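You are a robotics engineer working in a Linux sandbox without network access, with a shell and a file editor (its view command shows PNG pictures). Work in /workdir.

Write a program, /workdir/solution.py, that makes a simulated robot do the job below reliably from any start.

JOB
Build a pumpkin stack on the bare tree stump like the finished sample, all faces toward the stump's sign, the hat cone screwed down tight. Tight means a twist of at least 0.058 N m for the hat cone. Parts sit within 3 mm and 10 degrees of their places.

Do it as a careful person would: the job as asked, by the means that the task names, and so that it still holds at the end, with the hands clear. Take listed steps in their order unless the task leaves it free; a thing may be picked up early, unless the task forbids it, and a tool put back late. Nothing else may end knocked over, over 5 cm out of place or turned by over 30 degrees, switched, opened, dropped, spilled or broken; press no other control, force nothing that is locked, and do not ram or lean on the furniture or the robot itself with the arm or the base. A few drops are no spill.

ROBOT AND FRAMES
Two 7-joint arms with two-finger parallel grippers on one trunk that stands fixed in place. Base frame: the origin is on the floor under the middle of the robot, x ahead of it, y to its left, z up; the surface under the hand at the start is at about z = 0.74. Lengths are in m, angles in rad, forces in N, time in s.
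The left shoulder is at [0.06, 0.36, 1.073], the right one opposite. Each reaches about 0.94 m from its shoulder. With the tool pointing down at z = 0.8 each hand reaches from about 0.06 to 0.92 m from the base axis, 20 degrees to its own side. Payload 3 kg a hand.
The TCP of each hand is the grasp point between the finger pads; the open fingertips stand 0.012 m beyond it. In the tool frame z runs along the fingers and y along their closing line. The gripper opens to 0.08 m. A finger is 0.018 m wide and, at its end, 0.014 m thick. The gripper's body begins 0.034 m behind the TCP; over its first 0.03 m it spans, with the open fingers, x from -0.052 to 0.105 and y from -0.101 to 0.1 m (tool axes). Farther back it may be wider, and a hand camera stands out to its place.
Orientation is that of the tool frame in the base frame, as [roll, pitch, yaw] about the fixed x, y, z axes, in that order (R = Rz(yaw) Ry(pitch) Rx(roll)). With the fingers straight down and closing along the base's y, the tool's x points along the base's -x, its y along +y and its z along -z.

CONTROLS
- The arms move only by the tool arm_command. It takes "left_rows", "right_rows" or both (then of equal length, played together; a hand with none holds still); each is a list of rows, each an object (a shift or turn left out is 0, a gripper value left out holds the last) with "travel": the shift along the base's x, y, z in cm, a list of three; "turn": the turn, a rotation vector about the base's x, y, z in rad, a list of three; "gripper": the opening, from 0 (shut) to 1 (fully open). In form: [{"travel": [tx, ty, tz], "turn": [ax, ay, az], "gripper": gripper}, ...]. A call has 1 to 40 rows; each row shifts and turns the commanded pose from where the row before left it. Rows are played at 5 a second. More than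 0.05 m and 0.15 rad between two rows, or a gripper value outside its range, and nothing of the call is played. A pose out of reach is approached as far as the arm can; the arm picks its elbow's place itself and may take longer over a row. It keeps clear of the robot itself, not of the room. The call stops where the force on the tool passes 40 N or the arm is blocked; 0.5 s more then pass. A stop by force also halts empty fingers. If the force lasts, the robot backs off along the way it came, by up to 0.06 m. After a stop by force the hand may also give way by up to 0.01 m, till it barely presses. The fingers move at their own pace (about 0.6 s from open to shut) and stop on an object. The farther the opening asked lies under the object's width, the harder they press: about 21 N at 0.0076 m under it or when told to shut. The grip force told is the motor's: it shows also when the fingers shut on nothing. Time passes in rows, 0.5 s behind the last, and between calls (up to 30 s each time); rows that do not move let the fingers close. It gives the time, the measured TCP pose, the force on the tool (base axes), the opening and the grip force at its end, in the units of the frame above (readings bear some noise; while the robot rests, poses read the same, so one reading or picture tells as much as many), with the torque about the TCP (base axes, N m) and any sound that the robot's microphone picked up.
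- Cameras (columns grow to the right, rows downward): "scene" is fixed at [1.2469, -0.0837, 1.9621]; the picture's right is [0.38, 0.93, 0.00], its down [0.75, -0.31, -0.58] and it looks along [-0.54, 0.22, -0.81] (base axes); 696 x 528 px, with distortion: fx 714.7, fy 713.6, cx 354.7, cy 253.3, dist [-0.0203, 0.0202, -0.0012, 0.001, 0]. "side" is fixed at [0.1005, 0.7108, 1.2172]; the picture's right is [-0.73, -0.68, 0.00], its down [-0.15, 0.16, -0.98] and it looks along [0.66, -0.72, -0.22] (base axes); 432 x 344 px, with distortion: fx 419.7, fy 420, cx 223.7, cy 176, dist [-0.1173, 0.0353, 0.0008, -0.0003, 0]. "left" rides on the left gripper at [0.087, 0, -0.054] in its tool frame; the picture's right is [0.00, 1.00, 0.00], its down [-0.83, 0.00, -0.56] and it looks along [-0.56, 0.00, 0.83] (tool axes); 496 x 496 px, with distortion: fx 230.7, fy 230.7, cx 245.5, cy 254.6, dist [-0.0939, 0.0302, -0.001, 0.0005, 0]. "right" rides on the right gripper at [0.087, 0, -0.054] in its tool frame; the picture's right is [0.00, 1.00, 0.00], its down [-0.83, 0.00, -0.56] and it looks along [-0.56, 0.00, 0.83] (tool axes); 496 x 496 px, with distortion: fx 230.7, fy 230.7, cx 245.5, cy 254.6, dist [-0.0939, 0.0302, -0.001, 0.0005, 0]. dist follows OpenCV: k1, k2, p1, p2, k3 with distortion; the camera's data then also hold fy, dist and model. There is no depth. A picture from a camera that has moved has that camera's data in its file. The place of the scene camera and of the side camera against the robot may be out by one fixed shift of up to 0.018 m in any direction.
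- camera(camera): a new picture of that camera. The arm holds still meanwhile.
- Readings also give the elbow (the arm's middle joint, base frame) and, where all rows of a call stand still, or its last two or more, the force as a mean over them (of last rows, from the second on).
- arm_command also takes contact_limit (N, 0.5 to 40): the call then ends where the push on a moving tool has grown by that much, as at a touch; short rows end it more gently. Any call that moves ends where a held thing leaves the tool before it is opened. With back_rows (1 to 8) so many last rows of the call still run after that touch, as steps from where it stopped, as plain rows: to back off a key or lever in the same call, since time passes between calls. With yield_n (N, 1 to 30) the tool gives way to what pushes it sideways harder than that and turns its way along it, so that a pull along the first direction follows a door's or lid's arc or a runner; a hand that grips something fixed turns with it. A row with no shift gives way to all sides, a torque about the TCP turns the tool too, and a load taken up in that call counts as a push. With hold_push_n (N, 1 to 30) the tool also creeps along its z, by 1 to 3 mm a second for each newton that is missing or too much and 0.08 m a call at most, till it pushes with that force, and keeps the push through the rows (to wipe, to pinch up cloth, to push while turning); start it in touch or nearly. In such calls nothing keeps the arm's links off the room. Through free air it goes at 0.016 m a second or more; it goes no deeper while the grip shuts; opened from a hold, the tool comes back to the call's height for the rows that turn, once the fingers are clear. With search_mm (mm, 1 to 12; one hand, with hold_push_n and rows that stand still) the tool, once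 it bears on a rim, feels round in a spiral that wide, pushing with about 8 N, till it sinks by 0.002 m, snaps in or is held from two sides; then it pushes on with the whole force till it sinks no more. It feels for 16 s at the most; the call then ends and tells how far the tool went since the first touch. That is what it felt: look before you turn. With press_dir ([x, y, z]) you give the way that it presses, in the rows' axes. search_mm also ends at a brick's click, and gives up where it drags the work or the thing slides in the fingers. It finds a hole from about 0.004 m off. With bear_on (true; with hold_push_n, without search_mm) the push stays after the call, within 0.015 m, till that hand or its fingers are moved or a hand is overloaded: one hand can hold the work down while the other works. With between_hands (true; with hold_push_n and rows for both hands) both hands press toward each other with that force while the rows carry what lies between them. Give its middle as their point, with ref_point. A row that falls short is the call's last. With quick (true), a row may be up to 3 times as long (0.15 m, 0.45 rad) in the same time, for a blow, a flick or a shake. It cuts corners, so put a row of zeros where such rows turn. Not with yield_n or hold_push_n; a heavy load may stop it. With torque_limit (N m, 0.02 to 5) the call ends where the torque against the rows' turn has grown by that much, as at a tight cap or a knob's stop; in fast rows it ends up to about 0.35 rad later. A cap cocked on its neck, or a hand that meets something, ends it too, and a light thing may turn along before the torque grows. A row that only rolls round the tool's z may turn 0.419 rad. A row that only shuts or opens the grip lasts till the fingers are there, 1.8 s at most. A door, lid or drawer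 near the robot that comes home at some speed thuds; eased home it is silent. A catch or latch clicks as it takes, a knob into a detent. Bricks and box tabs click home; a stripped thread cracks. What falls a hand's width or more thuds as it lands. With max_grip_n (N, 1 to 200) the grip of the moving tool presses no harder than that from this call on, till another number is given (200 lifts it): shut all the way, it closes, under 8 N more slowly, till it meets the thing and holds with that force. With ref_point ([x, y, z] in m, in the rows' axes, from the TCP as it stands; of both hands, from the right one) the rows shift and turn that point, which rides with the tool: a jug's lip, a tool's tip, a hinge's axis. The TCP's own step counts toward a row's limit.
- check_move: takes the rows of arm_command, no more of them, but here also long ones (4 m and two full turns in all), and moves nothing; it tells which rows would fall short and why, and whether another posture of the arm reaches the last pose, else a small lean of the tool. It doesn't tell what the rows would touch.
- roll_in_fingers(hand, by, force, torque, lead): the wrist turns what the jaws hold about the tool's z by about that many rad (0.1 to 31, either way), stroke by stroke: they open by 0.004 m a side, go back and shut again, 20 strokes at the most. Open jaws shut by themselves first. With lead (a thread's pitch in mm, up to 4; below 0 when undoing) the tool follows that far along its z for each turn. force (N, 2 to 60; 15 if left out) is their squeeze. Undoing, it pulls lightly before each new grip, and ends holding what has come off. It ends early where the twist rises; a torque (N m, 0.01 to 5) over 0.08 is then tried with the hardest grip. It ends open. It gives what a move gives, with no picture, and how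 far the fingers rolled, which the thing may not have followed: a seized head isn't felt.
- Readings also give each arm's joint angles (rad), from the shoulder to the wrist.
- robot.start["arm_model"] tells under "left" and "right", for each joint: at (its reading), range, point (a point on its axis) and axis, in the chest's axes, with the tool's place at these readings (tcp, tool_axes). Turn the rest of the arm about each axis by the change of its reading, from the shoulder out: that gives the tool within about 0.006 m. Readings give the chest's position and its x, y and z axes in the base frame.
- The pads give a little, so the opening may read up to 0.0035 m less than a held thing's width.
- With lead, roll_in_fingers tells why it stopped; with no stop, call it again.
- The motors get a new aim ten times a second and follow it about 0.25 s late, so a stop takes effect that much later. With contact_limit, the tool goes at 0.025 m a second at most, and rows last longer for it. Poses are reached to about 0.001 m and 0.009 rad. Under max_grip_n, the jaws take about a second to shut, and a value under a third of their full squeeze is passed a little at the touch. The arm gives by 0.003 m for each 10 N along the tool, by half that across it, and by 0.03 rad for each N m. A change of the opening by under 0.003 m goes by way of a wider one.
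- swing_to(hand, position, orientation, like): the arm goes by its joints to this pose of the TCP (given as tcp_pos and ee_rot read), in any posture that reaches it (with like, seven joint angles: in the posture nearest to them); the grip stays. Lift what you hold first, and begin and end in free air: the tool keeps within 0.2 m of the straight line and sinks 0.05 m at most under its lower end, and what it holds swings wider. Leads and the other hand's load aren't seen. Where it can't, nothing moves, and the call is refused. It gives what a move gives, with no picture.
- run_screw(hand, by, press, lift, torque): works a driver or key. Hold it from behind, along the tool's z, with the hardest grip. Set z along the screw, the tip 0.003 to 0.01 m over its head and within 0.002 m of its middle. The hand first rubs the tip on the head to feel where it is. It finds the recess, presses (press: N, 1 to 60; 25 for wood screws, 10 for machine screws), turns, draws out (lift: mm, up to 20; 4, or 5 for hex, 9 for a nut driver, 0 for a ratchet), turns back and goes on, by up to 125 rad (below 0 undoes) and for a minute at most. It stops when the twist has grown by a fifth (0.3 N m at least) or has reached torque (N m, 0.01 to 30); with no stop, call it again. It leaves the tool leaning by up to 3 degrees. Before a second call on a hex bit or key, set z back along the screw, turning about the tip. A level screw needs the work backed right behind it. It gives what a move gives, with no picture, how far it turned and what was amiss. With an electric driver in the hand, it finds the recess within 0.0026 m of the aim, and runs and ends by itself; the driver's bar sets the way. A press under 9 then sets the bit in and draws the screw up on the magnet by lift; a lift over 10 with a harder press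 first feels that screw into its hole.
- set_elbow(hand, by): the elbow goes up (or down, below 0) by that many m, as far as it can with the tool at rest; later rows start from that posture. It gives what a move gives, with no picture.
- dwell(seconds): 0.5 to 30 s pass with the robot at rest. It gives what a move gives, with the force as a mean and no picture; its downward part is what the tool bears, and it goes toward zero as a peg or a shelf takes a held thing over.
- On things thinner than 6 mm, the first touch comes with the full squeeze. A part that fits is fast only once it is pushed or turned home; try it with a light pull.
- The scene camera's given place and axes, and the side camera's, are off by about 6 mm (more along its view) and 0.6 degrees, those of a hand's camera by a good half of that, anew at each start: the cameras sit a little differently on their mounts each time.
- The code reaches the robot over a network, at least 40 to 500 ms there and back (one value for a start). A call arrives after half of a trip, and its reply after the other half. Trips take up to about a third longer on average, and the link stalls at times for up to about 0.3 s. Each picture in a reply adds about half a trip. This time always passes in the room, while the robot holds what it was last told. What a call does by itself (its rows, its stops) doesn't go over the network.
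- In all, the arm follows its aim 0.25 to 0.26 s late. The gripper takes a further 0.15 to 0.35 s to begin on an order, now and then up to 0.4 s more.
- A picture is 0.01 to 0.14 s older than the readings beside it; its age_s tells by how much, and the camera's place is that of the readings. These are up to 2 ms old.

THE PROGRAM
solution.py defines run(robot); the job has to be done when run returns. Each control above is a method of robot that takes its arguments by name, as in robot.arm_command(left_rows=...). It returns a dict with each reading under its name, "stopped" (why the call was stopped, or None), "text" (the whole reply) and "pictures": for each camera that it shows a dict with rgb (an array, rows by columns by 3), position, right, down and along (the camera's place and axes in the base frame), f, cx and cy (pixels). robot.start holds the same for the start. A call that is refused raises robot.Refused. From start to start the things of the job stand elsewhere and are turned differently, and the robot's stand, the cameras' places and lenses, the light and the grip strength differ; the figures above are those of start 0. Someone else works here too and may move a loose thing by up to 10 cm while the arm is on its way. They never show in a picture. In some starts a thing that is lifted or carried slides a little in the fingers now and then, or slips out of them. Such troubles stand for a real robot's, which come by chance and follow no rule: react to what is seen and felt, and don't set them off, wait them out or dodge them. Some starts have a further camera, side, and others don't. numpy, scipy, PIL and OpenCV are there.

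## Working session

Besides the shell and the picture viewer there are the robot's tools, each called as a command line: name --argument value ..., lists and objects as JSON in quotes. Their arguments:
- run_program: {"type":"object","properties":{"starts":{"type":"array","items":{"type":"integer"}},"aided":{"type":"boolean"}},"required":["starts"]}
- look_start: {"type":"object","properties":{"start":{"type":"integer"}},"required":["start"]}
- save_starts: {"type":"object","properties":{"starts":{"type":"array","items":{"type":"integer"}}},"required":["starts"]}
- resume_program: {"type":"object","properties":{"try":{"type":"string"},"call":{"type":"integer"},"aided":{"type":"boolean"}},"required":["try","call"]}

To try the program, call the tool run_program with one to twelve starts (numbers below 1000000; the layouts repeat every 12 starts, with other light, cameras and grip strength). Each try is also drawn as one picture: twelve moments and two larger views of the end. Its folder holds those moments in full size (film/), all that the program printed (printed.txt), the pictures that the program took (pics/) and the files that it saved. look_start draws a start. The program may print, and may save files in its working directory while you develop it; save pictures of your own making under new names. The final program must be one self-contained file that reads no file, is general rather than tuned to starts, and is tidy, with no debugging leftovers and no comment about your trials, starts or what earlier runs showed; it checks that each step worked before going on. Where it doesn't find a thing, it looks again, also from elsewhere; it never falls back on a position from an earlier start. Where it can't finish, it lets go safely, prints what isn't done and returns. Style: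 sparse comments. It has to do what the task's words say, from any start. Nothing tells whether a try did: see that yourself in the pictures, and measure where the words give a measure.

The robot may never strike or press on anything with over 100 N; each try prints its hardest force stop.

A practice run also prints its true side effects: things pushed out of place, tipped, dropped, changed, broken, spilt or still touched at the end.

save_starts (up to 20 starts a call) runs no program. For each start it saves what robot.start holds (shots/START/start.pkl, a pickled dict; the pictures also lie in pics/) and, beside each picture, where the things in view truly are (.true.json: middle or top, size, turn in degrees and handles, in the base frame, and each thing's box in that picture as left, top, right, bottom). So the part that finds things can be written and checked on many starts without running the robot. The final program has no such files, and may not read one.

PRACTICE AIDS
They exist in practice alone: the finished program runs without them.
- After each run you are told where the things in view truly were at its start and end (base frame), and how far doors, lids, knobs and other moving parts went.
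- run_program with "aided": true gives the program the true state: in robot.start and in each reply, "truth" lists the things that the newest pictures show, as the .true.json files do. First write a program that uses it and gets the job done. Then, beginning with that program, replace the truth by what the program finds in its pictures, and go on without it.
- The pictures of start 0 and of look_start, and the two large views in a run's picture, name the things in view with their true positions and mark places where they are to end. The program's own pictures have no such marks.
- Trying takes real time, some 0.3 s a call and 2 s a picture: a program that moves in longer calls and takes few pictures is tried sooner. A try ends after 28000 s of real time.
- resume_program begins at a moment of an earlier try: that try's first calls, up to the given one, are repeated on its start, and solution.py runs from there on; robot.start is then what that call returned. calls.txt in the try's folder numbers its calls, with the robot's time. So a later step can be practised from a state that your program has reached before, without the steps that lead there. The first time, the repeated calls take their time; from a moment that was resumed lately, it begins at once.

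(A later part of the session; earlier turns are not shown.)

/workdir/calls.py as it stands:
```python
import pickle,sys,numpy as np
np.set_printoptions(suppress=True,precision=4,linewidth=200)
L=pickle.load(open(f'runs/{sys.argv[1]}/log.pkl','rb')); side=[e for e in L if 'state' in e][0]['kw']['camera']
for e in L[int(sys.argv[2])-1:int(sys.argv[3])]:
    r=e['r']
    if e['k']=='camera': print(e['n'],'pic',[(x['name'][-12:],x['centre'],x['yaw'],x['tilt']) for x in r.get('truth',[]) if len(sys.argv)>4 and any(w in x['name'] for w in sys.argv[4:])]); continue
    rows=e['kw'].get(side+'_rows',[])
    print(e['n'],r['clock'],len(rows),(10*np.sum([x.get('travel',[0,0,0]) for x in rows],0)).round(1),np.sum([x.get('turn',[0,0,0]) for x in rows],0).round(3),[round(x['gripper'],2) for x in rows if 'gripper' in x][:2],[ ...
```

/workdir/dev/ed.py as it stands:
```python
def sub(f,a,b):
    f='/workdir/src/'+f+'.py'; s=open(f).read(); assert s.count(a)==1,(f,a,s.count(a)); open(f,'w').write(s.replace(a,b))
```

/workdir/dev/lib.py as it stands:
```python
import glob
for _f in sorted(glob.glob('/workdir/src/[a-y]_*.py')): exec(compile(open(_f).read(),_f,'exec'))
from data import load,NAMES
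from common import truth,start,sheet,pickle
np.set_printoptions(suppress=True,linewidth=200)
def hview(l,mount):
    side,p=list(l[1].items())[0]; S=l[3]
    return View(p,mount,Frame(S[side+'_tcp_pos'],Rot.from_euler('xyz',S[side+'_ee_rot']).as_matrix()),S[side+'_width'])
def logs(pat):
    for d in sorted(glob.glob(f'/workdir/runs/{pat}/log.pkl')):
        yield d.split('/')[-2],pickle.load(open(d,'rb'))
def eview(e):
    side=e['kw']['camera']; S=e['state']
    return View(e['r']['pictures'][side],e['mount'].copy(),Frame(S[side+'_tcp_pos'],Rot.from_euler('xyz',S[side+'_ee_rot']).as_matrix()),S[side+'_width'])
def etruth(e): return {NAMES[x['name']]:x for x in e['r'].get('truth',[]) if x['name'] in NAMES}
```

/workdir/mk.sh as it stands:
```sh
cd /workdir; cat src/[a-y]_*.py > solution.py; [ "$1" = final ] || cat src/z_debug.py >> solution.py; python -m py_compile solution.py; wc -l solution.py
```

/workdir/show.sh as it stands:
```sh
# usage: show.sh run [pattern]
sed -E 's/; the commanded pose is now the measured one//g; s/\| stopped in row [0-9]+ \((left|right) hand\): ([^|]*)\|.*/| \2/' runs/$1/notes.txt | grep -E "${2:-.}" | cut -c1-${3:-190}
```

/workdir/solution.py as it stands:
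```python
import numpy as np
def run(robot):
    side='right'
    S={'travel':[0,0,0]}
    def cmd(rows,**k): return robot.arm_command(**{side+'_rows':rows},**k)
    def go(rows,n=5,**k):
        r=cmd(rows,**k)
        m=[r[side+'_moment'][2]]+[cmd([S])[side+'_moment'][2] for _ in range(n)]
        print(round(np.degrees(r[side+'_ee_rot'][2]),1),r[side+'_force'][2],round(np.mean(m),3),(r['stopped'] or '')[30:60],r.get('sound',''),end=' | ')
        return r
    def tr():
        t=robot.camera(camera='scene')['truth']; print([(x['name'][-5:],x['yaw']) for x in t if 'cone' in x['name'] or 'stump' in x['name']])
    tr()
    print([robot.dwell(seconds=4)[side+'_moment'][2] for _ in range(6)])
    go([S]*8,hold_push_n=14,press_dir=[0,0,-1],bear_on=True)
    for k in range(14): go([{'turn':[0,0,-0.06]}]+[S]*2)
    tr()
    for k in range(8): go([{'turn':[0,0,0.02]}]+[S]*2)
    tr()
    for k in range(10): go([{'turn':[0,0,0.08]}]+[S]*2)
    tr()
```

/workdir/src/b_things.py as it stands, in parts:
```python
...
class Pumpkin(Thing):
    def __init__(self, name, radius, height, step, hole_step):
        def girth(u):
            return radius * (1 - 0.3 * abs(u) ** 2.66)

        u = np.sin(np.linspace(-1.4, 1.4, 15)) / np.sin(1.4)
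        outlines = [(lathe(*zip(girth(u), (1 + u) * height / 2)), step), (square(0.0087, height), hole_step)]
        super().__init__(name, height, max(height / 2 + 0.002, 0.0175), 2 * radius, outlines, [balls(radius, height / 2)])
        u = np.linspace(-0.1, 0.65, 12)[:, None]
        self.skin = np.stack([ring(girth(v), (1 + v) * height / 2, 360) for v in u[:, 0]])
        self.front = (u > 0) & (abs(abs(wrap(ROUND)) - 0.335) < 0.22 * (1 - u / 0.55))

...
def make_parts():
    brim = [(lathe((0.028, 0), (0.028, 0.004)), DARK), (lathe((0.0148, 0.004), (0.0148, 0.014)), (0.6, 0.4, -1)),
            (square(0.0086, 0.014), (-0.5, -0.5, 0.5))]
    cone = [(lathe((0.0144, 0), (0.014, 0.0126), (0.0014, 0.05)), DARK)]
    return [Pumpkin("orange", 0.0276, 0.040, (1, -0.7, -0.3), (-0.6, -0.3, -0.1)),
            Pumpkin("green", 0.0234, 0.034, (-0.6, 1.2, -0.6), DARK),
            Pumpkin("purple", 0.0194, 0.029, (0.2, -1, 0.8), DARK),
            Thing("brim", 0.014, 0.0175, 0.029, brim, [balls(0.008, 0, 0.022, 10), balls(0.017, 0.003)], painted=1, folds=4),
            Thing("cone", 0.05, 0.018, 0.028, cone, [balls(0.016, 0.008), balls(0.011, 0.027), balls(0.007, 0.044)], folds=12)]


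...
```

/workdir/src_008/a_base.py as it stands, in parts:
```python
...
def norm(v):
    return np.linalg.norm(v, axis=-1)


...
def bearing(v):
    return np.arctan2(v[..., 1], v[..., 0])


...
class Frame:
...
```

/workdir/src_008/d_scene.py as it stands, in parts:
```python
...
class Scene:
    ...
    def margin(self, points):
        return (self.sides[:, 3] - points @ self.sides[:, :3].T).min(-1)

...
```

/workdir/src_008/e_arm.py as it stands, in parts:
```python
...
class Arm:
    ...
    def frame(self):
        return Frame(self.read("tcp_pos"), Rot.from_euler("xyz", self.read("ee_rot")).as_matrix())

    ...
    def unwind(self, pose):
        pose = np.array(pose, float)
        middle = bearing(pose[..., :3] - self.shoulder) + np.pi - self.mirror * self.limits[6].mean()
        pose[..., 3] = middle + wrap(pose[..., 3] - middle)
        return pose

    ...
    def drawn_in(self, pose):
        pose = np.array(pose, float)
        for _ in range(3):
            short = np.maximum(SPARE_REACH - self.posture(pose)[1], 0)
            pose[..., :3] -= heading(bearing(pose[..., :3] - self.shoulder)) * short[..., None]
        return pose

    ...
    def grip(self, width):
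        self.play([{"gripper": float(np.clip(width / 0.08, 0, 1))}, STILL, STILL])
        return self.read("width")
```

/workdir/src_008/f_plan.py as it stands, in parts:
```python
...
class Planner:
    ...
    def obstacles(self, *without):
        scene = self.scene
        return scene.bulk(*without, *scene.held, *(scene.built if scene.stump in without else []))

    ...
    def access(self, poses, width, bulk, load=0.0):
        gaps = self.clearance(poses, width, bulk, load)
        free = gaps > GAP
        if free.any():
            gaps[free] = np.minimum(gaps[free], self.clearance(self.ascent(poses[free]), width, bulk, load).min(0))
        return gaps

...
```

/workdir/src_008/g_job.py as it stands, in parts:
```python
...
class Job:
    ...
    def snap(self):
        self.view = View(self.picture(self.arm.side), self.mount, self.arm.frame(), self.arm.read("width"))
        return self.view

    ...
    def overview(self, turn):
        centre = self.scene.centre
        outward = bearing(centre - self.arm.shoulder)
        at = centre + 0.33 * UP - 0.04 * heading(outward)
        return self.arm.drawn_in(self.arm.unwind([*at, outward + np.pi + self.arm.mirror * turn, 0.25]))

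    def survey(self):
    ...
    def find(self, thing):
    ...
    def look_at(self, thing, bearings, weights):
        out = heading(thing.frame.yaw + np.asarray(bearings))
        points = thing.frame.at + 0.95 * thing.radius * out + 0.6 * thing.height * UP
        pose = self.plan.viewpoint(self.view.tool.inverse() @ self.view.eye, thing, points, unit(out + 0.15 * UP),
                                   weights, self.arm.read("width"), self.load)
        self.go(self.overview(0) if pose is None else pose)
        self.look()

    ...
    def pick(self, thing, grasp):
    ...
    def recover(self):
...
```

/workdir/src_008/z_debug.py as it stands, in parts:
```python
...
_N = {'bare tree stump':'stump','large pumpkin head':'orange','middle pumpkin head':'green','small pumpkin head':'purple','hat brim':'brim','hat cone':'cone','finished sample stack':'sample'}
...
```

```bash
cd /workdir/dev; python - <<'EOF'
from ed import *
sub('b_things','''Pumpkin("orange", 0.0276, 0.040, (1, -0.7, -0.3),''','''Pumpkin("orange", 0.0283, 0.040, (0.92, -0.78, -0.38),''')
sub('b_things','''Pumpkin("green", 0.0234, 0.034, (-0.6, 1.2, -0.6)''','''Pumpkin("green", 0.0241, 0.034, (-0.68, 1.12, -0.68)''')
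sub('b_things','''Pumpkin("purple", 0.0194, 0.029, (0.2, -1, 0.8)''','''Pumpkin("purple", 0.02, 0.0285, (0.12, -1.08, 0.72)''')
sub('b_things','''2 * radius, outlines''','''2 * radius - 0.002, outlines''')
EOF
python t7.py | tail -6;  sed -i 's/^for P,RE,dark in .*/for P,RE,dark in ((0.002,(16,10,6),0),(0.002,(20,14,10,6),0)):/' t6.py; python t6.py | grep -v ref
```

```text
('green', False) -1.0:1.41(123) -0.8:-0.09(168) -0.6:-0.11(260) -0.4:-0.10(293) -0.2:0.02(215) -0.0:0.15(140) 0.2:0.08(179) 0.4:-0.00(208) 0.6:0.07(260) 0.8:0.15(394) 1.0:-0.21(445)
('green', True) -0.8:0.15(73) -0.6:0.20(50) -0.4:0.22(38) -0.2:-0.05(43) -0.0:0.13(21) 0.2:0.30(40) 0.4:0.02(31) 0.6:-0.09(42) 0.8:0.39(60) 1.0:-0.46(219)
('orange', False) -1.0:-0.23(60) -0.8:-0.24(178) -0.6:-0.50(107) -0.4:-0.35(167) -0.2:0.04(136) -0.0:0.18(91) 0.2:0.01(152) 0.4:-0.25(175) 0.6:0.02(187) 0.8:0.09(276) 1.0:-0.29(514)
('orange', True) -0.8:0.36(18) -0.6:0.06(45) -0.4:0.04(45) -0.2:0.32(37) -0.0:0.38(25) 0.2:0.35(60) 0.4:0.07(49) 0.6:-0.05(60) 0.8:0.18(56) 1.0:-0.54(151)
('purple', False) -1.0:0.20(293) -0.8:0.24(304) -0.6:0.16(442) -0.4:0.15(417) -0.2:0.24(316) -0.0:0.17(231) 0.2:0.18(281) 0.4:0.20(383) 0.6:0.26(374) 0.8:0.39(621) 1.0:0.12(562)
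('purple', True) -1.0:0.46(14) -0.8:0.62(58) -0.6:0.57(37) -0.4:0.39(41) -0.2:-0.01(34) -0.0:0.40(34) 0.2:0.73(35) 0.4:0.31(34) 0.6:-0.08(37) 0.8:0.23(62) 1.0:-0.44(210)
0.002 (16, 10, 6) 0
orange     30 [ 0.3  0.2 -0.6 -0.  -1.2] [0.3 0.7 1.3 1.4 0.9] [0.9 1.4 2.8 4.1 2.5]
green      30 [ 0.6  0.2 -0.7 -0.9 -1.9] [0.6 0.5 1.4 1.8 0.6] [1.5 1.1 3.2 4.5 3.1]
purple     30 [ 2.   0.1 -1.6  1.9 -1.9] [0.6 0.4 1.7 2.2 0.8] [2.9 1.  5.9 7.6 4.1]
brim       27 [-0.3  0.1 -0.3  0.4 -0.1] [0.5 0.7 1.1 1.1 1.3] [2.5 1.5 2.4 2.6 3.8]
cone       27 [ 1.3  0.1 -1.4 -2.4  0.3] [1.8 0.6 1.3 6.4 2. ] [ 6.5  1.1  4.1 14.8  4.2]
0.002 (20, 14, 10, 6) 0
orange     30 [ 0.3  0.2 -0.6  0.  -1.2] [0.3 0.7 1.3 1.3 0.9] [0.9 1.4 2.8 4.1 2.5]
green      30 [ 0.6  0.2 -0.7 -1.  -1.9] [0.6 0.5 1.4 1.8 0.6] [1.4 1.1 3.2 4.3 3.1]
purple     30 [ 2.1  0.1 -1.8  1.9 -1.9] [0.6 0.5 1.9 2.2 0.8] [3.7 1.  6.4 7.8 4.1]
brim       27 [-0.3  0.1 -0.3  0.4 -0.1] [0.5 0.7 1.1 1.1 1.3] [2.5 1.5 2.4 2.1 3.8]
cone       27 [ 1.2  0.1 -1.4 -2.4  0.3] [1.7 0.6 1.3 6.5 2. ] [ 6.5  1.1  4.1 14.9  4.3]
```

```bash
cd /workdir/dev; python - <<'EOF'
from ed import *
sub('b_things','''Pumpkin("purple", 0.02, 0.0285,''','''Pumpkin("purple", 0.0203, 0.0286,''')
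EOF
cat > x_drop.py <<'EOF'


def _build(self):
    self.survey()
    scene, arm = self.scene, self.arm
    rng = np.random.default_rng(int(scene.centre[0] * 1e6))
    for part in scene.parts:
        try:
            self.find(part)
            grasp = self.plan.grasp(part)
            if grasp is None: continue
            self.pick(part, grasp)
            spots = scene.spots[scene.margin(scene.spots) > 0.07][::23]
            room = np.min([norm(spots - t.frame.at) - t.radius for t in [scene.sample] + scene.loose if t.frame], 0)
            for spot in spots[np.argsort(-room)]:
                lean = rng.uniform(1.3, 1.6) if part.name != 'brim' else 2.0
                pose = arm.unwind([*(spot + UP * (0.065 if part.name != 'brim' else 0.16)), bearing(spot - arm.shoulder), lean])
                if self.plan.access(pose[None], 0.08, self.plan.obstacles(), 0.028)[0] > 0.006: break
            else:
                pose = arm.drawn_in(arm.unwind([*(spots[np.argmax(room)] + UP * 0.13), bearing(spot - arm.shoulder) + np.pi, -1.5]))
            self.go(pose)
            arm.grip(0.08)
            scene.held.pop(); scene.loose.append(part); part.frame = Frame([*pose[:2], scene.centre[2]])
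            self.go(self.overview(rng.uniform(-1, 1)))
            self.snap()
        except Setback as e:
            print(e); self.recover()
    T = {_N[x['name']]: x for x in self.robot.camera(camera='scene')['truth'] if x['name'] in _N}
    print({k: (x['centre'][2], x['tilt']) for k, x in T.items()})
    for part in scene.parts:
        if part.name in T:
            part.frame = Frame([*T[part.name]['centre'][:2], scene.centre[2]])
    self.look = self.snap
    for part in scene.parts:
        if part.name in T and T[part.name]['tilt'] > 20 and T[part.name]['centre'][2] > 0.87:
            for b in (0, 3):
                self.look_at(part, [b - 0.5, b, b + 0.5], np.ones(3))
    for t in (0, 1.3):
        self.go(self.overview(t)); self.snap()
Job.build = _build
EOF
cd ..; bash mk.sh; cat dev/x_drop.py >> solution.py
```

```text
1139 solution.py
```

run_program --starts '[14,15,16,17,23,19]' --aided true

```text
start 14: the program ran to its end; ended at 194 s after 54 calls; force stops 0; side effects: stack large on the floor; stack cone is still touched; picture: runs/011_start14/film.png
truly, at the start (base frame, m): bare tree stump middle [0.481, -0.368, 0.959], turned -122.0 degrees; large pumpkin head middle [0.592, -0.214, 0.9], turned 106.0 degrees; middle pumpkin head middle [0.464, -0.477, 0.897], turned -179.0 degrees; small pumpkin head middle [0.659, -0.393, 0.894], turned 174.0 degrees; hat brim middle [0.467, -0.215, 0.887], turned 146.0 degrees; hat cone middle [0.552, -0.475, 0.905], turned -179.0 degrees; notebook middle [0.585, 0.1, 0.886], turned 90.0 degrees; finished sample stack middle [0.705, -0.275, 0.979], turned -90.0 degrees; top drawer middle [0.577, 0.1, 0.729], slid to 0.0 (shut 0.0, open 0.304)
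truly, at the end (base frame, m): bare tree stump middle [0.48, -0.366, 0.959], turned -123.0 degrees; large pumpkin head middle [-0.013, -0.806, 0.028], turned 75.0 degrees; middle pumpkin head middle [0.482, -0.263, 0.897], turned 145.0 degrees; small pumpkin head middle [0.702, -0.457, 0.9], turned -77.0 degrees; hat brim middle [0.467, -0.214, 0.887], turned 146.0 degrees; hat cone middle [0.602, -0.474, 1.13], turned -48.0 degrees; finished sample stack middle [0.705, -0.275, 0.979], turned -90.0 degrees; top white drawer tower drawer middle [0.577, -0.35, 0.729], slid to -0.0 (shut 0.0, open 0.304)
truly, parts that move: top drawer slides from 0 (shut) to 304 (open) mm: 0 at the start, 0 to 0 on the way, 0 at the end; top white drawer tower drawer slides from 0 (shut) to 304 (open) mm: 0 at the start, 0 to 0 on the way, -0 at the end; second white drawer tower drawer slides from 0 (shut) to 304 (open) mm: 0 at the start, 0 to 0 on the way, 0 at the end
a move was cut short (None)
a move was cut short (None)
the way to the brim is no longer free
a move was cut short (None)
{'stump': (0.959, 0), 'orange': (0.028, 90), 'green': (0.897, 0), 'purple': (0.9, 90), 'brim': (0.887, 0), 'cone': (1.129, 93), 'sample': (0.979, 0)}
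Not done: a move was cut short (None)
t 193 calls 54

start 15: the program ran to its end; ended at 221 s after 73 calls; force stops 0; side effects: stack large on the floor; stack middle on the floor; stack small on the floor; picture: runs/011_start15/film.png
truly, at the start (base frame, m): bare tree stump middle [0.565, -0.363, 0.959], turned -82.0 degrees; large pumpkin head middle [0.572, -0.22, 0.9], turned -88.0 degrees; middle pumpkin head middle [0.653, -0.257, 0.897], turned 139.0 degrees; small pumpkin head middle [0.466, -0.392, 0.894], turned -125.0 degrees; hat brim middle [0.557, -0.477, 0.887], turned -175.0 degrees; hat cone middle [0.7, -0.415, 0.905], turned -19.0 degrees; notebook middle [0.635, 0.1, 0.886], turned 90.0 degrees
truly, at the end (base frame, m): bare tree stump middle [0.565, -0.363, 0.959], turned -82.0 degrees; large pumpkin head middle [-1.01, -0.17, 0.028], turned -20.0 degrees; middle pumpkin head middle [0.27, -0.255, 0.024], turned -96.0 degrees; small pumpkin head middle [-0.192, -0.298, 0.014], turned -103.0 degrees; hat brim middle [0.486, -0.223, 0.887], turned -53.0 degrees; hat cone middle [0.836, -0.466, 0.888], turned 1.0 degrees; finished sample stack middle [0.755, -0.275, 0.979], turned -90.0 degrees
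truly, parts that move: top white drawer tower drawer slides from 0 (shut) to 304 (open) mm: 0 at the start, 0 to 0 on the way, 0 at the end; top drawer slides from 0 (shut) to 304 (open) mm: 0 at the start, 0 to 0 on the way, 0 at the end; second white drawer tower drawer slides from 0 (shut) to 304 (open) mm: 0 at the start, 0 to 0 on the way, 0 at the end
a move was cut short (None)
a move was cut short (None)
a move was cut short (None)
a move was cut short (None)
{'stump': (0.959, 0), 'orange': (0.028, 90), 'green': (0.024, 90), 'purple': (0.014, 0), 'brim': (0.887, 180), 'cone': (0.888, 112), 'sample': (0.979, 0)}
t 220 calls 73

start 16: the program ran to its end; ended at 230 s after 81 calls; force stops 1, the hardest at 40 N; side effects: stack large on the floor; stack middle on the floor; stack cone is still touched; picture: runs/011_start16/film.png
truly, at the start (base frame, m): bare tree stump middle [0.638, 0.159, 0.959], turned -128.0 degrees; large pumpkin head middle [0.636, 0.362, 0.9], turned -135.0 degrees; middle pumpkin head middle [0.734, 0.044, 0.897], turned 38.0 degrees; small pumpkin head middle [0.83, 0.145, 0.894], turned -35.0 degrees; hat brim middle [0.716, 0.258, 0.887], turned -142.0 degrees; hat cone middle [0.903, 0.235, 0.905], turned 37.0 degrees; notebook middle [0.414, 0.555, 0.886], turned 135.0 degrees; finished sample stack middle [0.764, 0.375, 0.979], turned -45.0 degrees
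truly, at the end (base frame, m): bare tree stump middle [0.638, 0.159, 0.959], turned -129.0 degrees; large pumpkin head middle [0.314, 0.106, 0.02], turned 129.0 degrees; middle pumpkin head middle [0.259, 0.122, 0.024], turned 34.0 degrees; small pumpkin head middle [1.342, -0.099, 0.76], turned -169.0 degrees; hat brim middle [0.793, 0.131, 0.887], turned 38.0 degrees; hat cone middle [0.691, 0.24, 1.215], turned -50.0 degrees; finished sample stack middle [0.764, 0.375, 0.979], turned -45.0 degrees
truly, parts that move: top white drawer tower drawer slides from 0 (shut) to 304 (open) mm: 0 at the start, 0 to 0 on the way, 0 at the end; top drawer slides from 0 (shut) to 304 (open) mm: 0 at the start, 0 to 0 on the way, 0 at the end; second white drawer tower drawer slides from 0 (shut) to 304 (open) mm: 0 at the start, 0 to 0 on the way, 0 at the end
a move was cut short (None)
a move was cut short (None)
a move was cut short (stopped in row 15 (left hand): the arm was blocked (hand on something outside); the commanded pose is now the measured one)
a move was cut short (stopped in row 3 (left hand): the force on the tool passed its limit at 40 N (the readings are from after the stop); the commanded pose is now the measured one)
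a move was cut short (stopped in row 2 (left hand): the arm was blocked; the commanded pose is now the measured one)
{'stump': (0.959, 0), 'orange': (0.02, 0), 'green': (0.024, 90), 'purple': (0.76, 90), 'brim': (0.887, 180), 'cone': (1.135, 70), 'sample': (0.979, 0)}
t 229 calls 81

start 17: the program ran to its end; ended at 134 s after 47 calls; force stops 0; side effects: stack large on the floor; picture: runs/011_start17/film.png
truly, at the start (base frame, m): bare tree stump middle [0.541, -0.318, 0.959], turned -81.0 degrees; large pumpkin head middle [0.577, -0.169, 0.9], turned -65.0 degrees; middle pumpkin head middle [0.45, -0.433, 0.897], turned -32.0 degrees; small pumpkin head middle [0.451, -0.171, 0.894], turned 180.0 degrees; hat brim middle [0.57, -0.428, 0.887], turned -72.0 degrees; hat cone middle [0.443, -0.231, 0.905], turned -36.0 degrees; finished sample stack middle [0.705, -0.225, 0.979], turned -90.0 degrees; notebook middle [0.585, 0.15, 0.886], turned 90.0 degrees
truly, at the end (base frame, m): bare tree stump middle [0.541, -0.318, 0.959], turned -81.0 degrees; large pumpkin head middle [-0.693, -1.123, 0.02], turned 159.0 degrees; middle pumpkin head middle [0.486, -0.406, 0.897], turned -85.0 degrees; small pumpkin head middle [0.529, -0.408, 0.894], turned 46.0 degrees; hat brim middle [0.566, -0.436, 0.887], turned -70.0 degrees; hat cone middle [0.443, -0.231, 0.905], turned -36.0 degrees; finished sample stack middle [0.705, -0.225, 0.979], turned -90.0 degrees; top white drawer tower drawer middle [0.577, -0.3, 0.729], slid to -0.0 (shut 0.0, open 0.304)
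truly, parts that move: top white drawer tower drawer slides from 0 (shut) to 304 (open) mm: 0 at the start, 0 to 0 on the way, -0 at the end; top drawer slides from 0 (shut) to 304 (open) mm: 0 at the start, 0 to 0 on the way, 0 at the end; second white drawer tower drawer slides from 0 (shut) to 304 (open) mm: 0 at the start, 0 to 0 on the way, 0 at the end
a move was cut short (None)
a move was cut short (None)
a move was cut short (None)
a move was cut short (None)
a move was cut short (None)
{'stump': (0.959, 0), 'orange': (0.02, 0), 'green': (0.897, 180), 'purple': (0.894, 0), 'brim': (0.887, 0), 'cone': (0.905, 0), 'sample': (0.979, 0)}
Not done: a move was cut short (None)
t 133 calls 47

start 23: the program ran to its end; ended at 219 s after 74 calls; force stops 0; side effects: stack large on the floor; stack middle on the floor; stack small on the floor; stack cone is still touched; picture: runs/011_start23/film.png
truly, at the start (base frame, m): bare tree stump middle [0.514, -0.337, 0.959], turned 91.0 degrees; large pumpkin head middle [0.433, -0.206, 0.9], turned 30.0 degrees; middle pumpkin head middle [0.554, -0.237, 0.897], turned -172.0 degrees; small pumpkin head middle [0.689, -0.399, 0.894], turned 30.0 degrees; hat brim middle [0.496, -0.436, 0.887], turned -2.0 degrees; hat cone middle [0.424, -0.279, 0.905], turned 7.0 degrees; notebook middle [0.585, 0.15, 0.886], turned 90.0 degrees; finished sample stack middle [0.705, -0.225, 0.979], turned -90.0 degrees
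truly, at the end (base frame, m): bare tree stump middle [0.514, -0.337, 0.959], turned 91.0 degrees; large pumpkin head middle [0.704, -0.933, 0.02], turned -167.0 degrees; middle pumpkin head middle [0.06, -0.357, 0.017], turned 135.0 degrees; small pumpkin head middle [0.217, -0.168, 0.02], turned 173.0 degrees; hat brim middle [0.485, -0.133, 0.887], turned 124.0 degrees; hat cone middle [0.549, -0.28, 1.213], turned -96.0 degrees; finished sample stack middle [0.705, -0.225, 0.979], turned -90.0 degrees
truly, parts that move: top white drawer tower drawer slides from 0 (shut) to 304 (open) mm: 0 at the start, 0 to 0 on the way, 0 at the end; top drawer slides from 0 (shut) to 304 (open) mm: 0 at the start, 0 to 0 on the way, 0 at the end; second white drawer tower drawer slides from 0 (shut) to 304 (open) mm: 0 at the start, 0 to 0 on the way, 0 at the end
a move was cut short (None)
a move was cut short (None)
a move was cut short (stopped in row 39 (right hand): the held thing left the tool; the commanded pose is now the measured one)
a move was cut short (None)
a move was cut short (None)
{'stump': (0.959, 0), 'orange': (0.02, 0), 'green': (0.017, 180), 'purple': (0.02, 90), 'brim': (0.887, 180), 'cone': (1.133, 90), 'sample': (0.979, 0)}
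t 218 calls 74

start 19: the program ran to its end; ended at 229 s after 70 calls; force stops 0; side effects: stack large on the floor; stack middle on the floor; stack small on the floor; stack cone is still touched; picture: runs/011_start19/film.png
truly, at the start (base frame, m): bare tree stump middle [0.646, 0.158, 0.959], turned 87.0 degrees; large pumpkin head middle [0.566, 0.267, 0.9], turned 89.0 degrees; middle pumpkin head middle [0.776, 0.102, 0.897], turned -24.0 degrees; small pumpkin head middle [0.753, 0.21, 0.894], turned 62.0 degrees; hat brim middle [0.83, 0.271, 0.887], turned -51.0 degrees; hat cone middle [0.918, 0.249, 0.905], turned -28.0 degrees; notebook middle [0.414, 0.555, 0.886], turned 135.0 degrees; finished sample stack middle [0.764, 0.375, 0.979], turned -45.0 degrees; top drawer middle [0.408, 0.549, 0.729], slid to 0.0 (shut 0.0, open 0.304)
truly, at the end (base frame, m): bare tree stump middle [0.646, 0.158, 0.959], turned 87.0 degrees; large pumpkin head middle [0.684, 0.509, 0.028], turned -83.0 degrees; middle pumpkin head middle [0.654, 0.462, 0.024], turned -29.0 degrees; small pumpkin head middle [0.278, 0.012, 0.014], turned -7.0 degrees; hat brim middle [0.779, 0.163, 0.887], turned -137.0 degrees; hat cone middle [0.692, 0.24, 1.216], turned -129.0 degrees; finished sample stack middle [0.764, 0.375, 0.979], turned -45.0 degrees
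truly, parts that move: top drawer slides from 0 (shut) to 304 (open) mm: 0 at the start, 0 to 0 on the way, 0 at the end; top white drawer tower drawer slides from 0 (shut) to 304 (open) mm: 0 at the start, 0 to 0 on the way, 0 at the end; second white drawer tower drawer slides from 0 (shut) to 304 (open) mm: 0 at the start, 0 to 0 on the way, -0 at the end
a move was cut short (None)
a move was cut short (None)
a move was cut short (None)
a move was cut short (stopped in row 39 (left hand): the arm was blocked (hand on something outside); the commanded pose is now the measured one)
a move was cut short (stopped in row 39 (left hand): the arm was blocked (hand on something outside); the commanded pose is now the measured one)
{'stump': (0.959, 0), 'orange': (0.028, 90), 'green': (0.024, 90), 'purple': (0.014, 0), 'brim': (0.887, 180), 'cone': (1.134, 63), 'sample': (0.979, 0)}
t 228 calls 70
```

```bash
cd /workdir; bash show.sh 011_start19 'SETB|blocked' 120; bash show.sh 011_start16 'SETB' 120;  bash show.sh 011_start23 'left the|pick' 160; python calls.py 011_start19 48 60 | cut -c1-190; python calls.py 011_start17 8 20 | cut -c1-190
```

```text
[16 52s] SETBACK a move was cut short (None)
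[25 82s] SETBACK a move was cut short (None)
[36 119s] SETBACK a move was cut short (None)
[45 149s]   call arm_command {} z 1.0724 F [-0.6, -0.6, 0.4] M [0.01, -0.03, 0.0] | the arm was blocked (hand on somethi
[45 149s] SETBACK a move was cut short (stopped in row 39 (left hand): the arm was blocked (hand on something outside))
[54 179s]   call arm_command {} z 1.0843 F [-0.5, 0.3, 0.8] M [0.01, 0.0, -0.01] | the arm was blocked (hand on somethin
[54 179s] SETBACK a move was cut short (stopped in row 39 (left hand): the arm was blocked (hand on something outside))
[16 47s] SETBACK a move was cut short (None)
[30 86s] SETBACK a move was cut short (None)
[44 125s] SETBACK a move was cut short (stopped in row 15 (left hand): the arm was blocked (hand on something outside))
[55 156s] SETBACK a move was cut short (stopped in row 3 (left hand): the force on the tool passed its limit at 40 N (th
[65 186s] SETBACK a move was cut short (stopped in row 2 (left hand): the arm was blocked)
[8 18s] pick orange [ 0.4331 -0.2059  0.9003  2.1817  0.    ]
[17 50s] pick green [ 0.5546 -0.2359  0.9034  6.8068  0.    ]
[29 88s] pick purple [ 0.691  -0.3966  0.9004  2.618   0.    ]
[37 115s]   call arm_command {} z 1.1306 F [-0.7, -0.2, -0.8] M [0.01, 0.0, 0.01] | the held thing left the tool 
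[37 115s] SETBACK a move was cut short (stopped in row 39 (right hand): the held thing left the tool)
[40 123s] pick brim [ 0.4968 -0.436   0.9     1.9199  0.    ]
[50 152s] pick cone [ 0.4239 -0.2786  0.9003  6.3705  0.    ]
48 161.2 36 [  99.    86.9 -182. ] [-0.109  1.1    0.151] [] [] [0.919, 0.252, 0.9482] [3.14, 0.398, -2.969] 0.0517 [-1.4, -0.5, 0.3] 0.03 
49 pic []
50 165.5 13 [ -0.4  -0.1 -51.3] [0. 0. 0.] [] ['contac'] [0.918, 0.2513, 0.8968] [3.14, 0.398, -2.969] 0.0517 [0.1, -1.5, -0.1] -0.04 
51 166.8 2 [-0.2 -0.8  1. ] [ 0.    -0.002  0.001] [] ['contac'] [0.9173, 0.2505, 0.898] [3.14, 0.398, -2.969] 0.0517 [0.4, 0.6, -0.2] 0.0 
52 168.6 3 [0 0 0] [0 0 0] [0.0] [] [0.9173, 0.2507, 0.8979] [3.14, 0.398, -2.969] 0.027 [0.2, 1.0, 0.4] -0.05 
53 pic []
54 178.9 39 [-69.1 -62.8 177. ] [ 0.113 -1.092 -0.145] [] [] [0.8482, 0.1868, 1.0843] [3.112, 1.496, -3.138] 0.027 [-0.5, 0.3, 0.8] -0.01 stopped in row 39 (left h
55 181.0 6 [ 0.   0.  45.8] [-0.002 -0.    -0.   ] [] [] [0.848, 0.1872, 1.1304] [3.112, 1.496, -3.137] 0.027 [-0.8, 0.7, 0.2] -0.03 
56 pic []
57 190.5 39 [-87.1 -53.5 -62.7] [ 0.903  0.169 -2.838] [] [] [0.7612, 0.1337, 1.0673] [3.141, 0.181, 0.34] 0.027 [-0.4, 1.6, -0.2] 0.04 
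58 192.7 7 [ 13.5  -4.4 -76.6] [0. 0. 0.] [] [] [0.7751, 0.13, 0.9913] [3.141, 0.18, 0.338] 0.027 [0.0, -0.3, -1.0] 0.0 
59 pic []
60 200.8 32 [-190.5   20.4   49.9] [-0.105  0.022  2.047] [] [] [0.584, 0.1505, 1.0405] [3.141, 0.304, 2.381] 0.027 [0.0, 1.1, -0.6] -0.03 
8 pic []
9 26.4 27 [  96.1  140.3 -251.3] [0.15  0.153 1.896] [] [] [0.5788, -0.1683, 0.9546] [-3.14, -0.003, 0.176] 0.0801 [-0.2, 0.4, 0.1] 0.02 
10 pic []
11 30.2 12 [ -0.2  -0.5 -47.7] [0. 0. 0.] [] ['contac'] [0.5771, -0.1692, 0.9065] [-3.14, -0.002, 0.176] 0.0801 [0.3, -0.8, 0.0] 0.01 
12 31.3 2 [ 0.7 -0.2 -1.2] [-0.     0.002 -0.001] [] ['contac'] [0.5782, -0.1693, 0.9054] [-3.14, -0.003, 0.176] 0.0801 [0.0, 0.1, 1.3] 0.01 
13 32.9 3 [0 0 0] [0 0 0] [0.0] [] [0.5781, -0.1693, 0.9054] [-3.14, -0.003, 0.176] 0.0536 [0.9, -0.3, -0.3] -0.01 
14 pic []
15 42.5 39 [ -54.6 -131.8  229.2] [ 0.788  0.408 -2.533] [] [] [0.5238, -0.3012, 1.1343] [3.128, 1.182, -2.377] 0.0536 [0.8, 0.1, 0.1] 0.01 
16 47.3 23 [ 183.  -90. -120.] [ 0.133 -0.286 -0.691] [] [] [0.706, -0.3914, 1.0845] [3.091, 1.497, -3.098] 0.0536 [0.1, -1.2, -1.0] 0.06 
17 49.2 6 [ 0.   0.  48.5] [-0.004 -0.    -0.   ] [] [] [0.7061, -0.3904, 1.1338] [-3.109, 1.496, -3.02] 0.0536 [0.1, 0.5, 0.3] 0.02 
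18 50.8 3 [0 0 0] [0 0 0] [0.88] [] [0.7061, -0.3905, 1.1338] [-3.11, 1.496, -3.021] 0.0698 [-0.3, 0.1, -0.5] -0.01 
19 59.3 39 [-213.6   33.2    0. ] [-0.981 -0.046  3.047] [] [] [0.492, -0.3579, 1.1347] [-3.136, 0.0, 0.007] 0.0698 [0.0, 0.4, -1.0] -0.02 
20 63.2 16 [ -42.3  -75.6 -181. ] [0. 0. 0.] [] [] [0.4516, -0.4332, 0.9534] [-3.138, 0.002, 0.007] 0.0698 [0.2, -0.1, -0.8] 0.01 
```

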